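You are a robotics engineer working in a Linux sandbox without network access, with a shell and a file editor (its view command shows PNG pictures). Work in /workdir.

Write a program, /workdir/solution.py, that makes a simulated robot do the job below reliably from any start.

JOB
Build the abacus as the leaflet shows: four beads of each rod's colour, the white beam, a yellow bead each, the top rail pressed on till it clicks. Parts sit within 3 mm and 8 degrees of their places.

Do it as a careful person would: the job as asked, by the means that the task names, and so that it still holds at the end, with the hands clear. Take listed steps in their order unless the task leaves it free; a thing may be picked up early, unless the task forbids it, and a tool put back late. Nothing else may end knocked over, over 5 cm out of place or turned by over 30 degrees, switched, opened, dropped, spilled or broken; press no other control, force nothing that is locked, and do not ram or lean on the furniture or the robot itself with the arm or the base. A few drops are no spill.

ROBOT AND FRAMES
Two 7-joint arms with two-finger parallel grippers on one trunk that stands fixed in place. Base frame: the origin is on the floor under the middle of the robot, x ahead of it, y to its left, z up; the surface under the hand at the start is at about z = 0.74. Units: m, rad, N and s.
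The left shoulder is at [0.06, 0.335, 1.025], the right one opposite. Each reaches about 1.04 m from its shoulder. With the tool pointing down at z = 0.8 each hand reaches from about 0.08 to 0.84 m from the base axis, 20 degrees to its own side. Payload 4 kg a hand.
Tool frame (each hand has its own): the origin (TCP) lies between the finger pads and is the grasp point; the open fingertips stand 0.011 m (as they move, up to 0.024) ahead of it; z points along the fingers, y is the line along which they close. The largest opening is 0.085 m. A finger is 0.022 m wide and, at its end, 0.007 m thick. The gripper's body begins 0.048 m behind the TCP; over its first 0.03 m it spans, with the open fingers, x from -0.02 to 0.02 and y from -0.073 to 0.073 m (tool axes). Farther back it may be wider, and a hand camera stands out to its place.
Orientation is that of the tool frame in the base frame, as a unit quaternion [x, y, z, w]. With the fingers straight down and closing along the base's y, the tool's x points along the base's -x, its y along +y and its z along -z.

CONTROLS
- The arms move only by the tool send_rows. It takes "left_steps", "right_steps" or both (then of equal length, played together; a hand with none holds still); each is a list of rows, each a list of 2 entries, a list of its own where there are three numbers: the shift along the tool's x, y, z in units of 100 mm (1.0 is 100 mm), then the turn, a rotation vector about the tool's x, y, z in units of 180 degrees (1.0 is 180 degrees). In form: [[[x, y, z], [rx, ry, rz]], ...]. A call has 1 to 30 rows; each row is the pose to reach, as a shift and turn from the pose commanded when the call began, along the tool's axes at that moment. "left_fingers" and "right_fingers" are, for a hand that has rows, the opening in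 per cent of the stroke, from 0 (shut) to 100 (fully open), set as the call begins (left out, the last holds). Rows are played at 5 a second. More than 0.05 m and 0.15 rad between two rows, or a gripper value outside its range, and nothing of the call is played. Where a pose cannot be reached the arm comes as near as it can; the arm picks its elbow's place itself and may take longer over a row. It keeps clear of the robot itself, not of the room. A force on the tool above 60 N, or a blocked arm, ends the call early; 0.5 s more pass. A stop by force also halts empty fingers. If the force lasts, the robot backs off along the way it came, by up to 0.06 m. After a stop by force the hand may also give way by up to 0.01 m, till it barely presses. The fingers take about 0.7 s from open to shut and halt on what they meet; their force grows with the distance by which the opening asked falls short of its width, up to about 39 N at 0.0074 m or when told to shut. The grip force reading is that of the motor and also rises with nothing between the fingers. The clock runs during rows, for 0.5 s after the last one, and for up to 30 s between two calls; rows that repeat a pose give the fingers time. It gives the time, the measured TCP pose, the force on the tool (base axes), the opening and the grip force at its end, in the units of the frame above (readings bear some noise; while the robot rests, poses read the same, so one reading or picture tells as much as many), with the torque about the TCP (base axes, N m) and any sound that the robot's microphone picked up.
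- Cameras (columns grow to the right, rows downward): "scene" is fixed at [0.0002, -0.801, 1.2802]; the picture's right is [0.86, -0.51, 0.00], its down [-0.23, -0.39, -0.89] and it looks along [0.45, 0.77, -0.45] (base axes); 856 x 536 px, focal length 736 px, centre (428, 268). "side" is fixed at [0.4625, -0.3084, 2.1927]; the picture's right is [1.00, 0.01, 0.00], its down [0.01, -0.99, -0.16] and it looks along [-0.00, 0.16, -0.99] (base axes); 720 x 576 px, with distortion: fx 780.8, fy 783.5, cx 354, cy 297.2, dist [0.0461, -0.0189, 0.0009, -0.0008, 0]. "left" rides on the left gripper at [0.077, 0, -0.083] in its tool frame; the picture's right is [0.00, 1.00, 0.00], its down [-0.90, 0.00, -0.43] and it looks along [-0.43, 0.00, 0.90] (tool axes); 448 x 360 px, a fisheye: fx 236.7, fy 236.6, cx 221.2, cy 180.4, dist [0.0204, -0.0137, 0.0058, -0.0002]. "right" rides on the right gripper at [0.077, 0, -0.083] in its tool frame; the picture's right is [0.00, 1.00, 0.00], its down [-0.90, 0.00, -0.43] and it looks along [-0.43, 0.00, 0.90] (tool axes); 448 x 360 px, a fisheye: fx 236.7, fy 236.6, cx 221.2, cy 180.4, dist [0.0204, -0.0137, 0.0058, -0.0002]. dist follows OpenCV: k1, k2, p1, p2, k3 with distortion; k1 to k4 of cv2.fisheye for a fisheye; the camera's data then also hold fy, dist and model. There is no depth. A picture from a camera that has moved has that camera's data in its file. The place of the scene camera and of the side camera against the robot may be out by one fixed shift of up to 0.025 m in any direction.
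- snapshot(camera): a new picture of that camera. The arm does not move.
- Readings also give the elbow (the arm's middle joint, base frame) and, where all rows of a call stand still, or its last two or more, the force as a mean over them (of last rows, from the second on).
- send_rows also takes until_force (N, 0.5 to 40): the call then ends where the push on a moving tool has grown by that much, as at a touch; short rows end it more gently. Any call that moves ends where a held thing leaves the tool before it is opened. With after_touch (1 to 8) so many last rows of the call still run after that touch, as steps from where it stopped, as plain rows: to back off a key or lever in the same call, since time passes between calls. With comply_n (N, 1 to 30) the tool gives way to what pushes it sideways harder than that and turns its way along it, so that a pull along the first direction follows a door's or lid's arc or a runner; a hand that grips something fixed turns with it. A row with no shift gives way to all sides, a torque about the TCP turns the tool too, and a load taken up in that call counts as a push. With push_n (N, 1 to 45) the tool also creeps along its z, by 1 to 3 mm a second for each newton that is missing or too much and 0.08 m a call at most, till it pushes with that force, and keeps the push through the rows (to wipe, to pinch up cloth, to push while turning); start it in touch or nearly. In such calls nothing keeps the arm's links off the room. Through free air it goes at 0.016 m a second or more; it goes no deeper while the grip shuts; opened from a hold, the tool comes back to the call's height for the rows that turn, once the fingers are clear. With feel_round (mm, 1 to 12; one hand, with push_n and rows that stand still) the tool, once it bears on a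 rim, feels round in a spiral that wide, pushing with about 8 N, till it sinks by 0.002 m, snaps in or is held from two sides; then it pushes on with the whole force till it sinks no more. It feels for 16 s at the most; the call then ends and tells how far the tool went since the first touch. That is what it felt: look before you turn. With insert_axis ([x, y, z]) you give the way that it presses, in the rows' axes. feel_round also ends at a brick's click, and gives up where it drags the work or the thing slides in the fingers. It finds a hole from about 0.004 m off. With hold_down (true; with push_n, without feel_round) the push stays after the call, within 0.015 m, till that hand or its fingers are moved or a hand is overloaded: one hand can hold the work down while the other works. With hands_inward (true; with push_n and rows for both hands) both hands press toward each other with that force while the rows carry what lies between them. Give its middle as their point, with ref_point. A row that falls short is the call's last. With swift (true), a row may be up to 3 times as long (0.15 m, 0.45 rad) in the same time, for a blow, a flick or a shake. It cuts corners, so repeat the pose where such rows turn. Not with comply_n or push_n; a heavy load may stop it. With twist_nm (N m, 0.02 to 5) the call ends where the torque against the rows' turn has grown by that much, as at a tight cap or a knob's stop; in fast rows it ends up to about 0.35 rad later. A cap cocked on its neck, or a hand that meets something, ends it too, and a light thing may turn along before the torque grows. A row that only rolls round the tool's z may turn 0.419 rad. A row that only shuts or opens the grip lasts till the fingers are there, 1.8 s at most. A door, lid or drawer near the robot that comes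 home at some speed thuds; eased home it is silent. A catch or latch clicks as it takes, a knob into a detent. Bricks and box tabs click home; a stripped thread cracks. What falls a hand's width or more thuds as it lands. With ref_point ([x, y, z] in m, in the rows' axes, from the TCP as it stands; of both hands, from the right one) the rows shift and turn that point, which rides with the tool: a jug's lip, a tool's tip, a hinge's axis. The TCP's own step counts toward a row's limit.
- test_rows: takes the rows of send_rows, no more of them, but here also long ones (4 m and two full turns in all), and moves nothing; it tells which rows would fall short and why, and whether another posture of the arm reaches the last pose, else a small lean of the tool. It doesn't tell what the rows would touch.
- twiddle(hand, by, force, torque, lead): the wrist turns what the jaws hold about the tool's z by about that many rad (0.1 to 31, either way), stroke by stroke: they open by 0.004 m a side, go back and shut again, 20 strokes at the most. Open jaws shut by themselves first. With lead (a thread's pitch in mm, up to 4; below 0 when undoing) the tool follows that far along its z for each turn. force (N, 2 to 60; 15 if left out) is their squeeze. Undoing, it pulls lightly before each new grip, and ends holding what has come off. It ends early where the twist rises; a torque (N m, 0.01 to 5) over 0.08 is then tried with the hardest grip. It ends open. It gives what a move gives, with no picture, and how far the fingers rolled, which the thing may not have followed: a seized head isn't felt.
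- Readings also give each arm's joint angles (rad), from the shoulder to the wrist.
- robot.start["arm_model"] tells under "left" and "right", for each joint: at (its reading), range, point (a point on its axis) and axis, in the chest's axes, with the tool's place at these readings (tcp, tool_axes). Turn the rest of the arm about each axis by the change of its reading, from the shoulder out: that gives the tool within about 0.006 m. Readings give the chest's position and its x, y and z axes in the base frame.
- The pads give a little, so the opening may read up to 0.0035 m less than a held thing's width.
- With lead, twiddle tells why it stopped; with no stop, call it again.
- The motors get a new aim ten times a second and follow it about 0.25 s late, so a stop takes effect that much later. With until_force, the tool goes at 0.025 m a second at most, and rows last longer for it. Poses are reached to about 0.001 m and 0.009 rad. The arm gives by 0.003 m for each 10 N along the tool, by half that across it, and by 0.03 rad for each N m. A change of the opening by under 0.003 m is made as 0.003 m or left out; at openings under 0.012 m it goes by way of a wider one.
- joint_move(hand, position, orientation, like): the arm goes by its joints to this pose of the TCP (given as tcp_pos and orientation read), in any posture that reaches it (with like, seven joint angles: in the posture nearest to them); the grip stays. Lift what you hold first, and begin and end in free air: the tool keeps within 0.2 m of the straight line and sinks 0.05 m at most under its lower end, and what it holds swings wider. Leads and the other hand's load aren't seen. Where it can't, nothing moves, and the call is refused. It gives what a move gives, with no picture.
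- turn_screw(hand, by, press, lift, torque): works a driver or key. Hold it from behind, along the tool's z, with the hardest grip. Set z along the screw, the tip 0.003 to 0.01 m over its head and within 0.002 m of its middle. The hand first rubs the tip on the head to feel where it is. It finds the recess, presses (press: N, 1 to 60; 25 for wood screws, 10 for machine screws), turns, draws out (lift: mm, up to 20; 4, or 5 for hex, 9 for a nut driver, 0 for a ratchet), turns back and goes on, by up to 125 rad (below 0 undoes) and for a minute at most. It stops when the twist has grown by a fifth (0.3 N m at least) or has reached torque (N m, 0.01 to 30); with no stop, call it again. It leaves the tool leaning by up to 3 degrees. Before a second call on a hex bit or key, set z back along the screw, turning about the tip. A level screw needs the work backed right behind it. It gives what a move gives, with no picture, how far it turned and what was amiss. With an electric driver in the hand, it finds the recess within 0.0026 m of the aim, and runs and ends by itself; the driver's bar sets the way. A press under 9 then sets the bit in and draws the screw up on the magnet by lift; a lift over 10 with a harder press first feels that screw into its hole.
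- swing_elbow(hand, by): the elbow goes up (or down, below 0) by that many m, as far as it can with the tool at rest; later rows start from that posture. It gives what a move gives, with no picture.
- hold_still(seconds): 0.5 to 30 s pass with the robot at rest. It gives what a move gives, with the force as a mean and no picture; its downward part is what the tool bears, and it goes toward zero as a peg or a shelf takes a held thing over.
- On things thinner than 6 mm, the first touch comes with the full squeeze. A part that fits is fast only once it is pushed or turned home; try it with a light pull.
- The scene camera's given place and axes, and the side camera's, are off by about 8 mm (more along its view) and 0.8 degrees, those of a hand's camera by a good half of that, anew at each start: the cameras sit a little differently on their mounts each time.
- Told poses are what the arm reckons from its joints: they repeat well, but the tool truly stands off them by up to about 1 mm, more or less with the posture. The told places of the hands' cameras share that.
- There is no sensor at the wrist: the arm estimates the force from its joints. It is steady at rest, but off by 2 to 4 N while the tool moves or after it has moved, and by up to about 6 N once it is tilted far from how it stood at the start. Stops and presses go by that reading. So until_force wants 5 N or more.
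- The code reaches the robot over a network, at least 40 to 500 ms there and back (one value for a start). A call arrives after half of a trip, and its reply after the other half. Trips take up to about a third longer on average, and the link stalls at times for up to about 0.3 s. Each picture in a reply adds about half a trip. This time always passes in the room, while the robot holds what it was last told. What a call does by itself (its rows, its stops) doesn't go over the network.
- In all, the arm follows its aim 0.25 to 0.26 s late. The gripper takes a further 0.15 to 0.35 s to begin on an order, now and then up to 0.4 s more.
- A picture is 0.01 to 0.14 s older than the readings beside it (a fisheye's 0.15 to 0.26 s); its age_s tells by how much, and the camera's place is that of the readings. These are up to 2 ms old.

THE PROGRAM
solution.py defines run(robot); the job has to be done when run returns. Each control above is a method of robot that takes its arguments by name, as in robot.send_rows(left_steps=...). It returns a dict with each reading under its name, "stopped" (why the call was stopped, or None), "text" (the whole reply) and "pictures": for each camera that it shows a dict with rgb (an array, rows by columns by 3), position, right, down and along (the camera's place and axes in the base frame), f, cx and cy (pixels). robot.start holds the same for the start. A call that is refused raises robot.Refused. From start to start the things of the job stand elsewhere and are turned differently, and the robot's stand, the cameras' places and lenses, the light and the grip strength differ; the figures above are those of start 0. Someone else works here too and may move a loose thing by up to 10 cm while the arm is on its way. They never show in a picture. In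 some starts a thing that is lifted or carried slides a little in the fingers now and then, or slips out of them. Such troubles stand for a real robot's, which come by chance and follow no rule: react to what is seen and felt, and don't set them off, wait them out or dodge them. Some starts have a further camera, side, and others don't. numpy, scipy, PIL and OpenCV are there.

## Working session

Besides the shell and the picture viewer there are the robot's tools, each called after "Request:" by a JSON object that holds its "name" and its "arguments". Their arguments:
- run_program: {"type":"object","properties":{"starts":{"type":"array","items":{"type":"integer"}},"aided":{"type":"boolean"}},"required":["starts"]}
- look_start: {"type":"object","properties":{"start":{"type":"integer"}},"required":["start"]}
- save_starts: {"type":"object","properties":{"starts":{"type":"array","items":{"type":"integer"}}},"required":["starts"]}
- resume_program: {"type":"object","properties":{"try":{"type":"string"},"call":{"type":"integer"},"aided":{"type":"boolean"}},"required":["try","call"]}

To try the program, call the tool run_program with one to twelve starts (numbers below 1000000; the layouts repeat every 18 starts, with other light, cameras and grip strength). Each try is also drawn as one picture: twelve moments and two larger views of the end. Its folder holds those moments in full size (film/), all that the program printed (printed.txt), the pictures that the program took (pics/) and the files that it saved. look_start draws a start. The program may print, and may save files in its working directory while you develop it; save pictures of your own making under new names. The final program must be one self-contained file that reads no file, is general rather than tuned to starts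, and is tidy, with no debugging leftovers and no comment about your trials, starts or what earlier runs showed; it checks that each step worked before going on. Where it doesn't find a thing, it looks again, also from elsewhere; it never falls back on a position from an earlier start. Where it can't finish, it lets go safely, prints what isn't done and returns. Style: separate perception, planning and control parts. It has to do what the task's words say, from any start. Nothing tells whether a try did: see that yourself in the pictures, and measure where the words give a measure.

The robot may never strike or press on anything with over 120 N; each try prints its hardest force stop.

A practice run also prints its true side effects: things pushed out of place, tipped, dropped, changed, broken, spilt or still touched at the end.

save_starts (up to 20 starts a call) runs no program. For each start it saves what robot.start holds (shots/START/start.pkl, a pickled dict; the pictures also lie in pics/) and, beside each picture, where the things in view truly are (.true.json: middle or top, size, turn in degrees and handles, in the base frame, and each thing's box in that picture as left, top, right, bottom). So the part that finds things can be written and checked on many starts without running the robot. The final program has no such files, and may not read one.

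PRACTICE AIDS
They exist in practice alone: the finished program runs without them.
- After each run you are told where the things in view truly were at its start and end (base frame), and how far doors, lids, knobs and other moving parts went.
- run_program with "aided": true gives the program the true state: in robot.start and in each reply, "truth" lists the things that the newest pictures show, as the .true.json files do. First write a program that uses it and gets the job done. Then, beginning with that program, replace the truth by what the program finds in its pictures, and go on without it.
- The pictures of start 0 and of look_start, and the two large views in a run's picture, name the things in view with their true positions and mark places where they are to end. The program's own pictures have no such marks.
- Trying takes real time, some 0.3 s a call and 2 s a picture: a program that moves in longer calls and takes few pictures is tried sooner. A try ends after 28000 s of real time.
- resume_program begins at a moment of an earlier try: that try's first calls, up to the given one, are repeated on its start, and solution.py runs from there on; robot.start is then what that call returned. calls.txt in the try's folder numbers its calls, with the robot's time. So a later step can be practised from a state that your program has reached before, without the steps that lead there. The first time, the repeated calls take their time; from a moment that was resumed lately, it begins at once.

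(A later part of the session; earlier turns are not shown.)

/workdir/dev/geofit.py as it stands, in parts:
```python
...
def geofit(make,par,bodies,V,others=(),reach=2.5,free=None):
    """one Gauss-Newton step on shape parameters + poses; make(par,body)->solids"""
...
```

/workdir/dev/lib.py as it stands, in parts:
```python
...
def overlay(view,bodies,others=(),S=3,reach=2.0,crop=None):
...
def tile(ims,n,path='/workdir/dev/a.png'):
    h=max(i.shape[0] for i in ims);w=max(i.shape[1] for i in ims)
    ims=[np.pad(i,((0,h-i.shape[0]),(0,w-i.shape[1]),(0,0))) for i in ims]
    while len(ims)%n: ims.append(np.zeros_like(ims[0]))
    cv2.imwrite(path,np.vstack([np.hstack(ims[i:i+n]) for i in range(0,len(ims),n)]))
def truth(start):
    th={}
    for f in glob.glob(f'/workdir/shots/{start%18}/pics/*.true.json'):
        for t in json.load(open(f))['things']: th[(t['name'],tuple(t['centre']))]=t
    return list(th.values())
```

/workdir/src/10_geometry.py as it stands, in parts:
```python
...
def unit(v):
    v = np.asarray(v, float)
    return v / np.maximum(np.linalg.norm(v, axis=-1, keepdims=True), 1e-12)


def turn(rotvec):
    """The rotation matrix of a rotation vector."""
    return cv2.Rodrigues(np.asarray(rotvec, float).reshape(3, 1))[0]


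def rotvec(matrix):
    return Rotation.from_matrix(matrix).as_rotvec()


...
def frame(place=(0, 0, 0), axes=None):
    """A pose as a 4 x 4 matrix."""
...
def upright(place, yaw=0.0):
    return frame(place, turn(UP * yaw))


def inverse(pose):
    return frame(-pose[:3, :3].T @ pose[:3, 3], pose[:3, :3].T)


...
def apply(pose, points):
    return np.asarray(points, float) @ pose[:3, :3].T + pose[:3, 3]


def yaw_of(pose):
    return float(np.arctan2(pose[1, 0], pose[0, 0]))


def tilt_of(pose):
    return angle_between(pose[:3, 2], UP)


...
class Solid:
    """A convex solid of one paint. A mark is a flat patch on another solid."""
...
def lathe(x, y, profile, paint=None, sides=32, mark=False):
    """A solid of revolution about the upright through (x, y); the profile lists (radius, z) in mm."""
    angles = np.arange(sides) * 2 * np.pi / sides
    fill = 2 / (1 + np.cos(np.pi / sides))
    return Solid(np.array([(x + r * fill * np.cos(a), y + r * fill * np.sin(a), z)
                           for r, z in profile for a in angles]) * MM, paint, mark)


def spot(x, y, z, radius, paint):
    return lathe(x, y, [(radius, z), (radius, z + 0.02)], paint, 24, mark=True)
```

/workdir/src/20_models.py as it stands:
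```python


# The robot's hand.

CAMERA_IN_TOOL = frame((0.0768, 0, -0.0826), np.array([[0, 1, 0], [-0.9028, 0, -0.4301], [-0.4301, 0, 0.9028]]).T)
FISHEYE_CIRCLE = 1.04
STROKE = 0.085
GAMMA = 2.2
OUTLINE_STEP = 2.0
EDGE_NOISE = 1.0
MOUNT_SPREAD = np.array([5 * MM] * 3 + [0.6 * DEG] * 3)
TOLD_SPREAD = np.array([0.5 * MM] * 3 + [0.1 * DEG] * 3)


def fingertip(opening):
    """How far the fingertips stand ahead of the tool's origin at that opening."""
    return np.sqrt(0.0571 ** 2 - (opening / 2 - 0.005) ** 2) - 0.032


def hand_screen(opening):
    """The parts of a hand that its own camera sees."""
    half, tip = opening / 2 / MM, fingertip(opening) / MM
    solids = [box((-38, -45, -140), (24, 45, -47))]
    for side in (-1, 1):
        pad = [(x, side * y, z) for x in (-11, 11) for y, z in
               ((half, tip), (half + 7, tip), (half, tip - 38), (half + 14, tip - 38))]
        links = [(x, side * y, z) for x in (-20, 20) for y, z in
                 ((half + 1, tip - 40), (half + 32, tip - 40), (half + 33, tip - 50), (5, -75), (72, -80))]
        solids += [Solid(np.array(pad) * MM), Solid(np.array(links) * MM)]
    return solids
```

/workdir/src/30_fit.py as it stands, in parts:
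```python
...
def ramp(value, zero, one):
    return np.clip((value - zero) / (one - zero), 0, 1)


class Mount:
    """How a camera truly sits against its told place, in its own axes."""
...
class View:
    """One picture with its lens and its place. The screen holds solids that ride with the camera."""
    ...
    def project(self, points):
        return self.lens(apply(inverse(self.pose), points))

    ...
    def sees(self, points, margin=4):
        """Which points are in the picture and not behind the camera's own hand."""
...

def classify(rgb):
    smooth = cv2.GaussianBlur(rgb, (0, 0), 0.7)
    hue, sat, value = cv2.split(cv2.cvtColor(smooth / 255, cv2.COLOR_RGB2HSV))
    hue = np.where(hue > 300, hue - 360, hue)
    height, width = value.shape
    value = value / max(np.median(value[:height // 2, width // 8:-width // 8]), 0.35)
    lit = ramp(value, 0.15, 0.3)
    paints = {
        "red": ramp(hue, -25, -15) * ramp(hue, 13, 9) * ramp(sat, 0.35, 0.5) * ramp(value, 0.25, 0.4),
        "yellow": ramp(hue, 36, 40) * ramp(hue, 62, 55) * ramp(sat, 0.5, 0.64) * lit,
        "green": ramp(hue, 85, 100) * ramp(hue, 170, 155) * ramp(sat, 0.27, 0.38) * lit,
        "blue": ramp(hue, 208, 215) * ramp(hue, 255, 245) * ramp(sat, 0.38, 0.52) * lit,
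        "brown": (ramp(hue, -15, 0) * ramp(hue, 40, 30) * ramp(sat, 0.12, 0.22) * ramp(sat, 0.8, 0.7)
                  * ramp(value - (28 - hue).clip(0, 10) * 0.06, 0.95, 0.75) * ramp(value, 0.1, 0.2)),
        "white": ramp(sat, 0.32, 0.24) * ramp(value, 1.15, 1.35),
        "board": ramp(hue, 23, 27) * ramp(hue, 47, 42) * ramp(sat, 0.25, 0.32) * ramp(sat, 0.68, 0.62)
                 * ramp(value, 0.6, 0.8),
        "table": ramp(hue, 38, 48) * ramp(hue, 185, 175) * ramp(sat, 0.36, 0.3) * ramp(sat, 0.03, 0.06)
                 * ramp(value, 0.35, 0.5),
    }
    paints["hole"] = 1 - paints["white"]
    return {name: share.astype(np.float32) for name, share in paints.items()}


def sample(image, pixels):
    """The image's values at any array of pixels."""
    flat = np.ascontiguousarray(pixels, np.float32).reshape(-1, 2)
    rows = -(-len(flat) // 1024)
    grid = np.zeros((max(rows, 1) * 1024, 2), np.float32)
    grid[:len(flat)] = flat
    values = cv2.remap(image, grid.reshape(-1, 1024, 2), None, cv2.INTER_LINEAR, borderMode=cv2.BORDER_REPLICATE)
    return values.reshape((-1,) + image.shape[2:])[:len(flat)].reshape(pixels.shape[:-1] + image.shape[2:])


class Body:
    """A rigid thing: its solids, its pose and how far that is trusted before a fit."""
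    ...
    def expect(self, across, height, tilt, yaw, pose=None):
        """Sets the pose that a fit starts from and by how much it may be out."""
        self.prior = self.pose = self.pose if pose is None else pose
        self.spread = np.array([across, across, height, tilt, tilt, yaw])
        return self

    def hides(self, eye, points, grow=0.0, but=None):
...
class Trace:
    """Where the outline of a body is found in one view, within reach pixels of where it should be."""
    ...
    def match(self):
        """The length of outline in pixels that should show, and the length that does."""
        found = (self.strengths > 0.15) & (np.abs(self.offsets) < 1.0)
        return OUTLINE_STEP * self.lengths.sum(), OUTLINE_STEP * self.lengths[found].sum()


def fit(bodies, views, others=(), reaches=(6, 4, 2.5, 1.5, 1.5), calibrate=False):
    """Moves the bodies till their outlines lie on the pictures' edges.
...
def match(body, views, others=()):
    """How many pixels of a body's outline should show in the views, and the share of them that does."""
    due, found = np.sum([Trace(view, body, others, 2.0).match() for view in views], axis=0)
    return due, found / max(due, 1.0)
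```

View /workdir/dev/a.png

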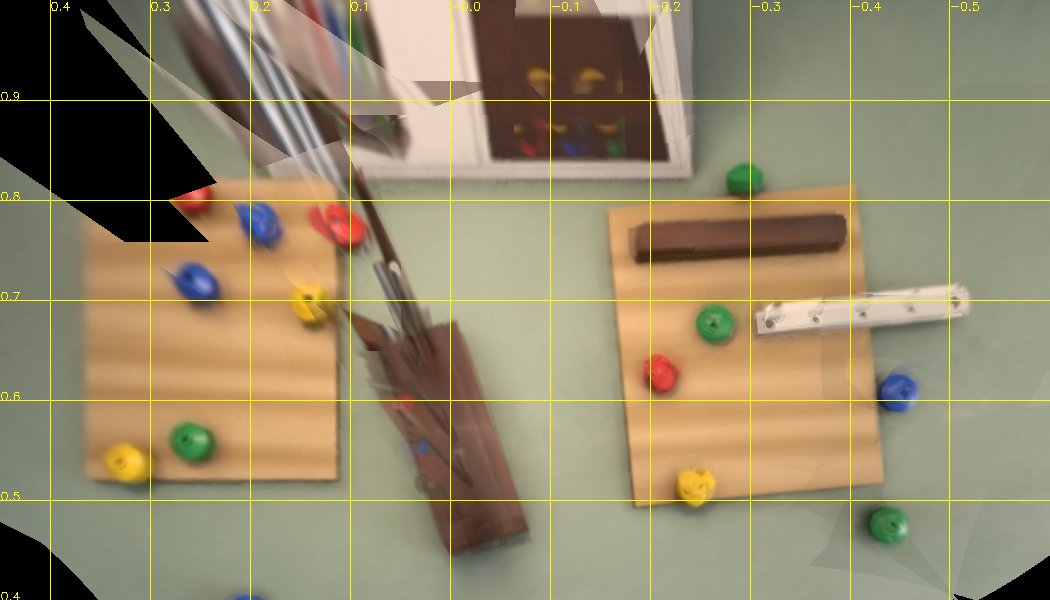

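```bash
cd /workdir; cat > dev/t6.py <<'E'
exec(open('dev/lib.py').read());exec(open('dev/geofit.py').read())
import io,contextlib
L=[l for l in pickle.load(open('runs/004_start3/log.pkl','rb')) if l[0]=='snap'][:25]
M=Mount();scr=hand_screen(0.085)
V=[View(l[1]['pictures']['right'],M,scr) for l in L]
M.pose,E=pickle.load(open('dev/cal3b.pkl','rb'))
for v,e in zip(V,E): v.error=e
def beam(p,b=None):
    return [box((-p['L'],-p['W'],-p['H']),(p['L'],p['W'],p['H']),'white')]+[spot(k*p['rx'],0,p['H'],p['r'],'hole') for k in (-1,0,1)]+[spot(k*p['px'],0,p['H'],p['R'],'hole') for k in (-1,1)]
def rail(p,b=None): return [box((-p['L'],-p['W'],-p['H']),(p['L'],p['W'],p['H']),'brown')]
def board(p,b=None): return [box((-p['L'],-p['W'],0),(p['L'],p['W'],p['H']),'board')]
def leaf(p,b=None):
    return [Solid(np.array([(x+d,y,z) for y in (-p['W'],p['W']) for x,z in ((0,p['z0']),(p['X'],p['Z'])) for d in (0,2)])*MM,'white')]
jobs=[(beam,dict(L=100,W=12,H=6,rx=45,r=3.5,px=88,R=5.5),upright((0.69,-0.409,0.754),96*DEG),V[17:],(5*MM,3*MM,.03,.05)),
(rail,dict(L=100,W=12,H=9),upright((0.76,-0.287,0.757),93*DEG),V[17:],(5*MM,3*MM,.01,.05)),
(board,dict(L=150,W=125,H=8),upright((0.655,-0.295,0.74),5*DEG),V,(5*MM,1*MM,.001,.05)),
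(leaf,dict(W=210,X=170,Z=245,z0=2),upright((0.82,-0.03,0.74),0),V,(15*MM,0.5*MM,.001,.05))]
B=[]
for mk,par,pose,vs,ex in jobs:
    b=Body(mk.__name__,mk(par),pose).expect(*ex);B.append(b)
    R=(12,12,9,9,6,4,3,2,1.5,1.5) if mk is leaf else (6,4,3,2,1.5,1.5)
    for it,r in enumerate(R):
        with contextlib.redirect_stdout(io.StringIO() if it<len(R)-1 else sys.stdout): geofit(mk,par,[b],vs,(),r)
    print(b.name,b.place*1000,rotvec(b.pose[:3,:3])/DEG,match(b,vs))
tile([overlay(V[i],B,S=2) for i in (18,13)],2)
E
python3 dev/t6.py
```

```text
rms 0.151 L=101.25(0.10) W=12.97(0.03) H=0.03(0.09) rx=45.17(0.11) r=3.58(0.06) px=88.28(0.10) R=5.43(0.05)
beam [ 684.53 -403.8   760.32] [ 0.14  0.21 96.  ] (np.float64(3868.1146508997), np.float64(0.7509702283331097))
rms 0.197 L=100.84(0.07) W=12.92(0.05) H=8.74(0.07)
rail [ 754.55 -285.5   756.5 ] [ 1.02  1.06 93.59] (np.float64(2972.4106392064086), np.float64(0.6939365015985263))
rms 0.221 L=149.74(0.05) W=125.21(0.05) H=5.94(0.16)
board [ 655.27 -294.68  741.42] [-0.2   0.01  5.42] (np.float64(8574.677987639403), np.float64(0.8387156635738697))
rms 0.224 W=210.39(0.12) X=154.35(0.48) Z=255.44(0.49) z0=3.42(0.26)
leaf [824.91 -30.32 742.97] [ 0.13 -0.32  0.17] (np.float64(3186.6618791752426), np.float64(0.6287892976691407))
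```

View /workdir/dev/a.png

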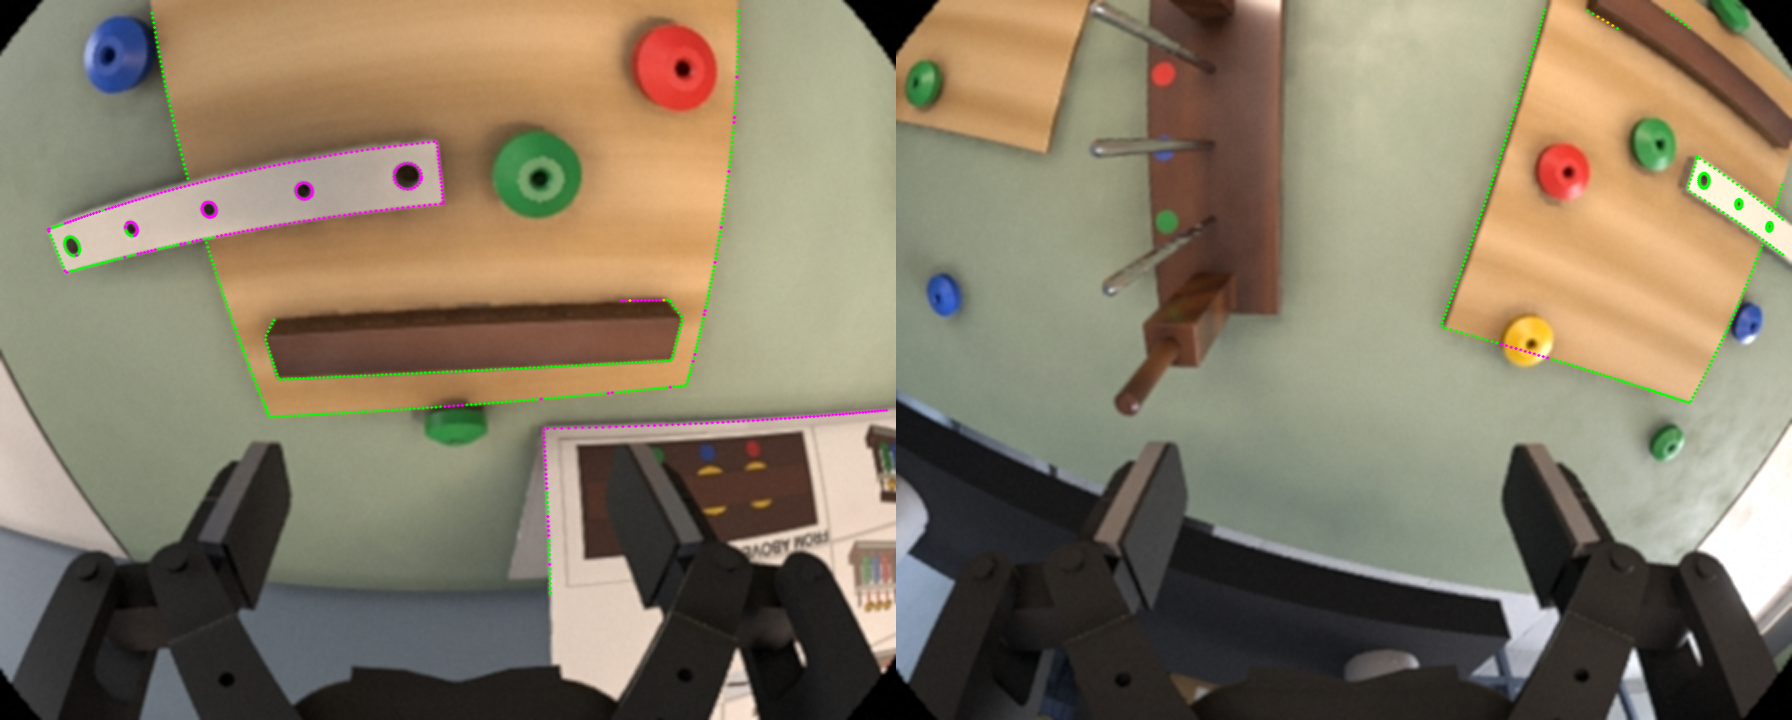

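```bash
cd /workdir; python3 - <<'E'
s=open('/workdir/src/30_fit.py').read()
a=s.index('def classify');b=s.index('def sample')
s=s[:a]+'''def classify(rgb):
    """Maps that rise by about 1 from a paint's surroundings to the paint itself."""
    smooth = cv2.GaussianBlur(rgb, (0, 0), 0.7)
    hue, sat, value = cv2.split(cv2.cvtColor(smooth / 255, cv2.COLOR_RGB2HSV))
    hue = np.where(hue > 300, hue - 360, hue)
    table = ramp(hue, 38, 48) * ramp(hue, 185, 175) * ramp(sat, 0.36, 0.3) * ramp(sat, 0.03, 0.06)
    bare = value[(table > 0.5) & (value > 0.25)]
    value = value / (np.median(bare) if len(bare) > 2000 else 0.5)
    lit = ramp(value, 0.15, 0.3)
    paints = {
        "red": ramp(hue, -25, -15) * ramp(hue, 13, 9) * ramp(sat, 0.35, 0.5) * ramp(value, 0.25, 0.4),
        "yellow": ramp(hue, 34, 39) * ramp(hue, 62, 55) * ramp(sat, 0.5, 0.66) * lit,
        "green": ramp(hue, 80, 100) * ramp(hue, 170, 155) * ramp(sat, 0.27, 0.38) * lit,
        "blue": ramp(hue, 208, 215) * ramp(hue, 255, 245) * ramp(sat, 0.38, 0.52) * lit,
        "brown": (ramp(hue, -15, 0) * ramp(hue, 40, 30) * ramp(sat, 0.12, 0.22) * ramp(sat, 0.8, 0.7)
                  * ramp(value - (28 - hue).clip(0, 10) * 0.06, 0.95, 0.75) * ramp(value, 0.1, 0.2)),
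        "board": (ramp(hue, 23, 27) * ramp(hue, 47, 42) * ramp(sat, 0.25, 0.32) * ramp(sat, 0.68, 0.62)
                  * ramp(value, 0.6, 0.8)),
        "table": table * ramp(value, 0.35, 0.5),
        "white": np.log(smooth[..., 2] + 10) / 0.3,
        "hole": -np.log(smooth.max(2) + 10) / 0.4,
    }
    paints["wood"] = 0.7 * paints["brown"] - np.log(smooth[..., 1] + 10) / 0.7
    return {name: share.astype(np.float32) for name, share in paints.items()}


'''+s[b:]
open('/workdir/src/30_fit.py','w').write(s)
s=open('/workdir/src/20_models.py').read()
s+='''

# The parts, in mm. A bead's, the beam's and the rail's origin is its middle; that of the others is on the table.

TABLE_Z = 0.74
BOARD_THICKNESS = 8 * MM
BEAD_RADIUS, BEAD_HEIGHT = 18 * MM, 18 * MM
BAR_LENGTH, BAR_WIDTH = 202 * MM, 26 * MM
BEAM_HEIGHT, RAIL_HEIGHT = 12 * MM, 18 * MM
PLATE_TOP, POST_TOP, ROD_TOP, DOWEL_TOP = 25 * MM, 114 * MM, 167 * MM, 168 * MM
RODS, DOWELS = (-45, 0, 45), (-88, 88)
DOT_SIDE = -29
ROD_COLOURS = ("red", "blue", "green")
BEAD_COLOURS = ROD_COLOURS + ("yellow",)

BEAD = {colour: [lathe(0, 0, [(9.5, -9), (18, -4), (18, 4), (9.5, 9)], colour, 40)] for colour in BEAD_COLOURS}
BEAM = ([box((-101, -13, -6), (101, 13, 5.9)), box((-101, -13, 5.9), (101, 13, 6), "white")]
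        + [spot(x, 0, 6, 3.5, "hole") for x in RODS] + [spot(x, 0, 6, 5.5, "hole") for x in DOWELS])
RAIL = [box((-100.8, -12.8, -8.8), (100.8, 12.8, 8.8), "wood")]
BOARD = [box((-150, -125, 2), (150, 125, 8), "board")]
LEAFLET_LEAN = 31 * DEG
LEAFLET = [box((0, -210, 0), (2, 210, 297), "white")]


def base_solids(dots=()):
    solids = [box((-104.8, -39.8, 3), (104.8, 39.8, 25), "wood")]
    for x in DOWELS:
        solids += [box((x - 10.7, -12.7, 25), (x + 10.7, 12.7, 113.8), "wood"),
                   lathe(x, 0, [(5, 113.8), (5, 166), (3.5, 168)], "wood", 20)]
    solids += [lathe(x, 0, [(3, 25), (3, 164.5), (2, 166.5)], "steel", 16) for x in RODS]
    return solids + [spot(x, DOT_SIDE, 25, 6.7, colour) for x, colour in zip(RODS, dots)]
'''
open('/workdir/src/20_models.py','w').write(s)
E
cat > dev/t7.py <<'E'
exec(open('dev/lib.py').read())
L=[l for l in pickle.load(open('runs/004_start3/log.pkl','rb')) if l[0]=='snap'][:17]
M=Mount();scr=hand_screen(0.085)
V=[View(l[1]['pictures']['right'],M,scr) for l in L]
M.pose,E=pickle.load(open('dev/cal3b.pkl','rb'))
TOLD_SPREAD*=6
B=[]
for t in truth(3):
    if 'bead' in t['name'] and t['tilt']==0:
        c=t['name'].split()[0];B.append(Body(c,BEAD[c],frame(t['centre'])).expect(3*MM,1*MM,0.002,0.01))
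b=Body('base',base_solids(ROD_COLOURS),upright((0.556,-0.005,0.74),-161*DEG)).expect(3*MM,1*MM,0.003,0.02)
fit(B+[b],V,reaches=(3,2,1.5,1.5),calibrate=True)
print(M.pose[:3,3]/MM,rotvec(M.pose[:3,:3])/DEG,match(b,V))
A=[]
for l,v in zip(L,V):
    s=l[2];T=frame(s['right_tcp_pos'],Rotation.from_quat(s['right_orientation']).as_matrix())@CAMERA_IN_TOOL
    d=inverse(v.told)@T
    A.append(np.r_[v.error[:3,3]/MM,rotvec(v.error[:3,:3])/MM,d[:3,3]/MM,rotvec(d[:3,:3])/MM])
A=np.array(A);print(A[:,6:].mean(0));print('err vs told',A[:,:6].std(0));print('tcp-told',A[:,6:].std(0));print('err vs tcp',(A[:,:6]-A[:,6:]).std(0))
E
python3 dev/t7.py
```

```text
[-2.48  0.12  0.41] [-0.04  0.34 -0.37] (np.float64(22576.852033110044), np.float64(0.8521912435825361))
[ 0.09 -0.07  0.01  0.03 -0.48  0.5 ]
err vs told [0.34 0.38 0.29 1.21 0.91 0.87]
tcp-told [0.38 0.42 0.26 1.18 1.19 1.12]
err vs tcp [0.38 0.35 0.36 1.66 1.23 1.04]
```

```bash
cd /workdir; cat > src/40_search.py <<'E'


class Floorplan:
    """The views laid onto one level of the room, cell by cell."""

    def __init__(self, views, z, area, cell, hiders=()):
        (x0, x1), (y0, y1) = area
        self.z, self.cell = z, cell
        self.xs, self.ys = np.arange(x0, x1, cell), np.arange(y0, y1, cell)
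        self.shape = len(self.xs), len(self.ys)
        points = np.stack([*np.meshgrid(self.xs, self.ys, indexing="ij"), np.full(self.shape, z)], -1).reshape(-1, 3)
        self.layers = []
        for view in views:
            steep = -unit(points - view.eye)[:, 2]
            seen = steep > 0.4
            seen[seen] = view.sees(points[seen])
            for body in hiders:
                seen[seen] = ~body.hides(view.eye, points[seen], 2 * MM)
            self.layers.append((view, view.project(points), (seen * steep ** 4).reshape(self.shape)))
        self.weight = sum(weight for _, _, weight in self.layers)
        self.seen = (self.weight > 0).astype(np.float32)

    def paint(self, name):
        total = sum(sample(view.paint(name), pixels).reshape(self.shape) * weight
                    for view, pixels, weight in self.layers)
        return (total / np.maximum(self.weight, 1e-9)).astype(np.float32)

    def peaks(self, name, pattern, size, yaws, count, apart):
        """The best (contrast, place, yaw) of a pattern that gives the masks of a thing and of its surroundings."""
        paint = self.paint(name)
        steps = np.arange(-int(size / self.cell), int(size / self.cell) + 1) * self.cell
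        dx, dy = np.meshgrid(steps, steps, indexing="ij")
        scores = []
        for yaw in yaws:
            means, shown = [], True
            for mask in pattern(dx * np.cos(yaw) + dy * np.sin(yaw), dy * np.cos(yaw) - dx * np.sin(yaw)):
                kernel = (mask / mask.sum()).astype(np.float32)
                total, share = (cv2.filter2D(image, -1, kernel, borderType=cv2.BORDER_CONSTANT)
                                for image in (paint, self.seen))
                means.append(total / np.maximum(share, 0.01))
                shown = shown & (share > 0.5)
            scores.append(np.where(shown, means[0] - means[1], 0))
        best, which = np.max(scores, 0), np.argmax(scores, 0)
        found = []
        while len(found) < count and best.max() > 0.2:
            i, j = np.unravel_index(best.argmax(), self.shape)
            found.append((best[i, j], np.array([self.xs[i], self.ys[j], self.z]), yaws[which[i, j]]))
            best[np.hypot(*np.meshgrid(self.xs - self.xs[i], self.ys - self.ys[j], indexing="ij")) < apart] = 0
        return found


def rectangle(length, width, rim):
    def pattern(x, y):
        out = np.maximum(np.abs(x) - length / 2, np.abs(y) - width / 2)
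        return out < -2 * MM, (out > 4 * MM) & (out < 4 * MM + rim)
    return pattern


def disc(x, y):
    r = np.hypot(x, y)
    return (r > 6 * MM) & (r < 16 * MM), (r > 25 * MM) & (r < 33 * MM)


def leaflet_foot(x, y):
    return ((x > 0) & (x < 0.014) & (np.abs(y) < 0.21),
            (x > -0.02) & (x < 0.014) & (np.abs(y) < 0.24) & ((x < -0.004) | (np.abs(y) > 0.215)))


def around(place, radius):
    return (place[0] - radius, place[0] + radius), (place[1] - radius, place[1] + radius)


def nearest(views, place, count):
    """The views that show a place best."""
    showing = [view for view in views if view.sees(place[None], 10)[0]]
    return sorted(showing, key=lambda view: np.linalg.norm(view.eye - place))[:count]


def best_fitted(guesses, views, others, least, reaches=(10, 7, 4, 2.5, 1.5)):
    """Fits each guess and gives the one that the pictures bear out best, if any does well enough."""
    scored = []
    for body in guesses:
        showing = nearest(views, body.place, 5)
        if showing:
            fit([body], showing, others, reaches)
            due, share = match(body, showing, others)
            if due > 30 and share >= least:
                scored.append((share, body))
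    return max(scored, key=lambda pair: pair[0])[1] if scored else None


def read_dots(pose, views, others):
    """The colours of the three dots by the rods, and how clearly the faintest of them shows."""
    blank = Body("base", base_solids(), pose)
    colours, clearness = [], []
    for x in RODS:
        point = apply(pose, np.array([[x * MM, DOT_SIDE * MM, PLATE_TOP + MM]]))
        shares = [[sample(view.paint(colour), view.project(point))[0] for colour in ROD_COLOURS] for view in views
                  if view.sees(point)[0] and not any(body.hides(view.eye, point)[0] for body in [blank, *others])]
        shares = np.mean(shares, axis=0) if shares else np.zeros(3)
        colours.append(ROD_COLOURS[shares.argmax()])
        clearness.append(shares.max())
    return tuple(colours), min(clearness) if len(set(colours)) == 3 else 0.0


def find_base(views, table_z, others):
    """The empty base and the colours of its rods, or None."""
    plan = Floorplan(views, table_z + PLATE_TOP, TABLE_AREA, 4 * MM)
    for _, place, yaw in plan.peaks("brown", rectangle(0.21, 0.08, 0.02), 0.14, HALF_TURN, 5, 0.05):
        guess = Body("base", base_solids(), upright(place - UP * PLATE_TOP, yaw)).expect(0.02, 3 * MM, 0.2 * DEG, 0.2)
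        base = best_fitted([guess], views, others, 0.35, (12, 9, 6, 4, 2.5, 2))
        if base is None:
            continue
        poses = [base.pose, base.pose @ upright((0, 0, 0), np.pi)]
        (colours, clearness), pose = max(((read_dots(pose, views, others), pose) for pose in poses),
                                         key=lambda pair: pair[0][1])
        if clearness > 0.15:
            return Body("base", base_solids(colours), pose), colours
    return None


def find_leaflet(views, table_z):
    plan = Floorplan(views, table_z + 5 * MM, ((0.6, 1.1), TABLE_AREA[1]), 4 * MM)
    lean = frame(axes=turn((0, LEAFLET_LEAN, 0)))
    guesses = [Body("leaflet", LEAFLET, upright(place, yaw) @ lean).expect(0.02, 2 * MM, 0.5 * DEG, 0.1)
               for _, place, yaw in plan.peaks("white", leaflet_foot, 0.25, np.arange(-20, 21, 2) * DEG, 4, 0.05)]
    return best_fitted(guesses, views, (), 0.35)


def find_boards(views, table_z):
    plan = Floorplan(views, table_z + BOARD_THICKNESS, TABLE_AREA, 6 * MM)
    boards = []
    for contrast, place, yaw in plan.peaks("board", rectangle(0.3, 0.25, 0.02), 0.23, HALF_TURN, 2, 0.25):
        if contrast > 0.35:
            guess = Body("board", BOARD, upright(place - UP * BOARD_THICKNESS, yaw)).expect(0.01, MM, 0.05 * DEG, 0.1)
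            boards.append(best_fitted([guess], views, (), 0.2) or guess.expect(0.01, MM, 0.05 * DEG, 0.1, guess.prior))
    return boards


def find_wall(views, table_z):
    """The y of the table's left edge, where the wall stands."""
    plan = Floorplan(views, table_z, ((0.3, 0.8), (0.3, 0.9)), 5 * MM)
    table = ndimage.uniform_filter(plan.paint("table"), 3) > 0.5
    ends = [plan.ys[np.flatnonzero(row)[-1]] for row in table if row.any()]
    return float(np.percentile(ends, 30)) if ends else None


def find_bar(name, views, table_z, others, area=None):
    """The beam or the rail where it lies, or None."""
    solids, height, paint = (BEAM, BEAM_HEIGHT, "white") if name == "beam" else (RAIL, RAIL_HEIGHT, "wood")
    tall = [body for body in others if body.name in ("base", "leaflet")]
    plan = Floorplan(views, table_z + 4 * MM + height, area or TABLE_AREA, 3 * MM, tall)
    guesses = [Body(name, solids, upright(place - UP * height / 2, yaw)).expect(0.015, 6 * MM, 2 * DEG, 0.1)
               for _, place, yaw in plan.peaks(paint, rectangle(BAR_LENGTH, BAR_WIDTH, 0.012), 0.125, HALF_TURN, 4, 0.06)]
    return best_fitted(guesses, views, others, 0.5)


def settle_bead(bead, views, others):
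    """Fits a bead as lying flat, and as leaning each way where that does not suit the pictures."""
    start = bead.place
    trials = []
    for lean in [None, *np.arange(0, 360, 60) * DEG]:
        axes = np.eye(3) if lean is None else turn(np.array([np.cos(lean), np.sin(lean), 0]) * 28 * DEG)
        bead.expect(8 * MM, 5 * MM, 15 * DEG, 1.0, frame(start, axes))
        fit([bead], views, others, (7, 4, 2.5, 1.5) if lean is None else (4, 3, 2, 1.5))
        due, share = match(bead, views, others)
        trials.append((share if due > 30 else 0.0, bead.pose))
        if lean is None:
            start = bead.place
            if share > 0.85 and tilt_of(bead.pose) < 6 * DEG:
                break
    share, bead.pose = max(trials, key=lambda pair: pair[0])
    return share


def find_beads(views, table_z, others, area=None):
    """The loose beads that the views show."""
    tall = [body for body in others if body.name in ("base", "leaflet")]
    plan = Floorplan(views, table_z + 0.014, area or TABLE_AREA, 3 * MM, tall)
    beads = [Body(colour, BEAD[colour], frame(place)) for colour in BEAD_COLOURS
             for contrast, place, _ in plan.peaks(colour, disc, 0.035, [0.0], 7, 0.03) if contrast > 0.3]
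    found = []
    for bead in beads:
        showing = nearest(views, bead.place, 5)
        if showing and settle_bead(bead, showing, others) > 0.45 and bead.place[2] < table_z + 0.05:
            if all(np.linalg.norm(bead.place - other.place) > 0.015 for other in found):
                found.append(bead)
    return found
E
cat >> src/20_models.py <<'E'


TABLE_AREA = (0.16, 1.08), (-0.7, 0.7)
HALF_TURN = np.arange(-90, 90, 4) * DEG
E
cat > dev/t8.py <<'E'
exec(open('dev/lib.py').read())
L=[l for l in pickle.load(open('runs/004_start3/log.pkl','rb')) if l[0]=='snap'][:25]
M=Mount();scr=hand_screen(0.085)
V=[View(l[1]['pictures']['right'],M,scr) for l in L]
V=[V[i] for i in (0,1,4,10,13,14,17,20,22)]
t=time.time()
def T(n):
    global t;print(n,round(time.time()-t,2));t=time.time()
lf=find_leaflet(V,0.74);T('leaf');print(lf.place*1000,match(lf,V))
b,col=find_base(V,0.74,[lf]);T('base');print(b.place*1000,yaw_of(b.pose)/DEG,col,match(b,V))
bo=find_boards(V,0.74);T('boards');print([(x.place*1000,match(x,V)) for x in bo])
print(find_wall(V,0.74))
for n in ('beam','rail'):
    x=find_bar(n,V,0.74,[b,lf]);T(n);print(x.place*1000,yaw_of(x.pose)/DEG,match(x,V))
B=find_beads(V,0.74,[b,lf]);T('beads')
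for x in B:
    tr=min([t_ for t_ in truth(3) if t_['name'].startswith(x.name)],key=lambda t_:np.linalg.norm(t_['centre']-x.place))
    print(x.name,(x.place-tr['centre'])*1000,round(tilt_of(x.pose)/DEG),tr['tilt'],np.array(match(x,V,[b,lf])))
E
python3 dev/t8.py
```

```text
leaf 0.93Traceback (most recent call last):
  File "/workdir/dev/t8.py", line 9, in <module>
    lf=find_leaflet(V,0.74);T('leaf');print(lf.place*1000,match(lf,V))
                                            ^^^^^^^^
AttributeError: 'NoneType' object has no attribute 'place'
```

```bash
cd /workdir; cat > dev/t9.py <<'E'
exec(open('dev/t8.py').read().split('t=time.time()')[0])
plan = Floorplan(V, 0.745, ((0.6, 1.1), TABLE_AREA[1]), 4 * MM)
pk=plan.peaks("white", leaflet_foot, 0.25, np.arange(-20, 21, 2) * DEG, 4, 0.05);print(pk)
lean = frame(axes=turn((0, LEAFLET_LEAN, 0)))
for _,place,yaw in pk:
    b=Body("leaflet", LEAFLET, upright(place, yaw) @ lean).expect(0.02, 2 * MM, 0.5 * DEG, 0.1)
    vs=nearest(V,b.place,5);fit([b],vs,(),(10,7,4,2.5,1.5));print(b.place*1000,match(b,vs),len(vs))
E
python3 dev/t9.py
```

```text
[(np.float32(1.3525181), array([0.97, 0.03, 0.74]), np.float64(-0.3141592653589793)), (np.float32(1.2513561), array([ 0.95, -0.04,  0.74]), np.float64(-0.24434609527920614)), (np.float32(1.1426382), array([ 1.02, -0.16,  0.74]), np.float64(0.2792526803190927)), (np.float32(1.1116581), array([ 0.98, -0.08,  0.74]), np.float64(0.06981317007977318))]
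[966.89  32.4  744.98] (np.float64(74.27294067869376), np.float64(0.27027027027027034)) 1
[982.83 -34.3  745.64] (np.float64(100.07147786811345), np.float64(0.19892285146471272)) 2Traceback (most recent call last):
  File "/workdir/dev/t9.py", line 7, in <module>
    vs=nearest(V,b.place,5);fit([b],vs,(),(10,7,4,2.5,1.5));print(b.place*1000,match(b,vs),len(vs))
                                                                               ~~~~~^^^^^^
  File "/workdir/src/30_fit.py", line 288, in match
    due, found = np.sum([Trace(view, body, others, 2.0).match() for view in views], axis=0)
    ^^^^^^^^^^
TypeError: cannot unpack non-iterable numpy.float64 object
```

```bash
cd /workdir; python3 - <<'E'
s=open('/workdir/src/30_fit.py').read()
s=s.replace('''        "white": np.log''','''        "paper": ramp(value * (1 - sat), 0.8, 1.3),
        "white": np.log''')
s=s.replace("np.sum([Trace(view, body, others, 2.0).match() for view in views], axis=0)","sum((Trace(view, body, others, 2.0).match() for view in views), np.zeros(2))")
s=s.replace("return OUTLINE_STEP * self.lengths.sum(), OUTLINE_STEP * self.lengths[found].sum()","return OUTLINE_STEP * np.array([self.lengths.sum(), self.lengths[found].sum()])")
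open('/workdir/src/30_fit.py','w').write(s)
s=open('/workdir/src/40_search.py').read()
s=s.replace('plan.peaks("white", leaflet','plan.peaks("paper", leaflet').replace('(BEAM, BEAM_HEIGHT, "white")','(BEAM, BEAM_HEIGHT, "paper")').replace('(RAIL, RAIL_HEIGHT, "wood")','(RAIL, RAIL_HEIGHT, "brown")')
open('/workdir/src/40_search.py','w').write(s)
E
python3 dev/t8.py
```

```text
leaf 1.0
[822.91 -32.   747.62] (np.float64(1029.335499748546), np.float64(0.9114010144581849))
base 1.95
[557.22  -6.14 738.92] -161.0590312794515 ('red', 'blue', 'green') (np.float64(7982.380868148196), np.float64(0.6164866430900561))
boards 0.82
[(array([675.21, 236.56, 739.75]), (np.float64(1589.9031816811175), np.float64(0.6437758677795412))), (array([ 654.78, -295.44,  738.04]), (np.float64(3306.841304963277), np.float64(0.7762015263580474)))]
0.4260000000000001
beam 3.3
[833.85  31.3  744.27] -90.78893926986935 (np.float64(1298.282068759872), np.float64(0.44346067230499775))
rail 2.86
[ 755.3  -287.51  753.82] -86.0194320797055 (np.float64(1508.8826951637109), np.float64(0.6795734683867075))
beads 5.74
red [ 6.98  2.94 -0.65] 25 0 [63.62  0.69]
red [ 1.24 -1.88 -0.8 ] 1 0 [636.53   0.65]
red [ 4.25 -3.02  2.51] 30 26 [283.08   0.74]
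blue [3.66 0.37 0.31] 2 0 [240.5   0.9]
blue [ 4.17 -0.39  1.81] 18 0 [187.73   0.71]
blue [ 6.9   3.11 -0.44] 28 0 [94.17  0.64]
blue [ 0.54 -3.32  0.23] 16 0 [283.76   0.62]
green [ 2.07 -1.21  0.12] 5 0 [188.14   0.8 ]
green [ 2.34 -0.07 -2.01] 12 0 [618.42   0.61]
green [-1.79 -0.34 -1.86] 2 0 [270.46   0.83]
green [ 3.88 -1.97 -1.76] 29 29 [219.17   0.83]
yellow [ 4.02 -0.61 -0.65] 4 0 [287.38   0.58]
yellow [ 3.8   0.29 -1.42] 5 0 [124.01   0.73]
yellow [0.41 0.08 1.81] 27 0 [453.79   0.66]
```

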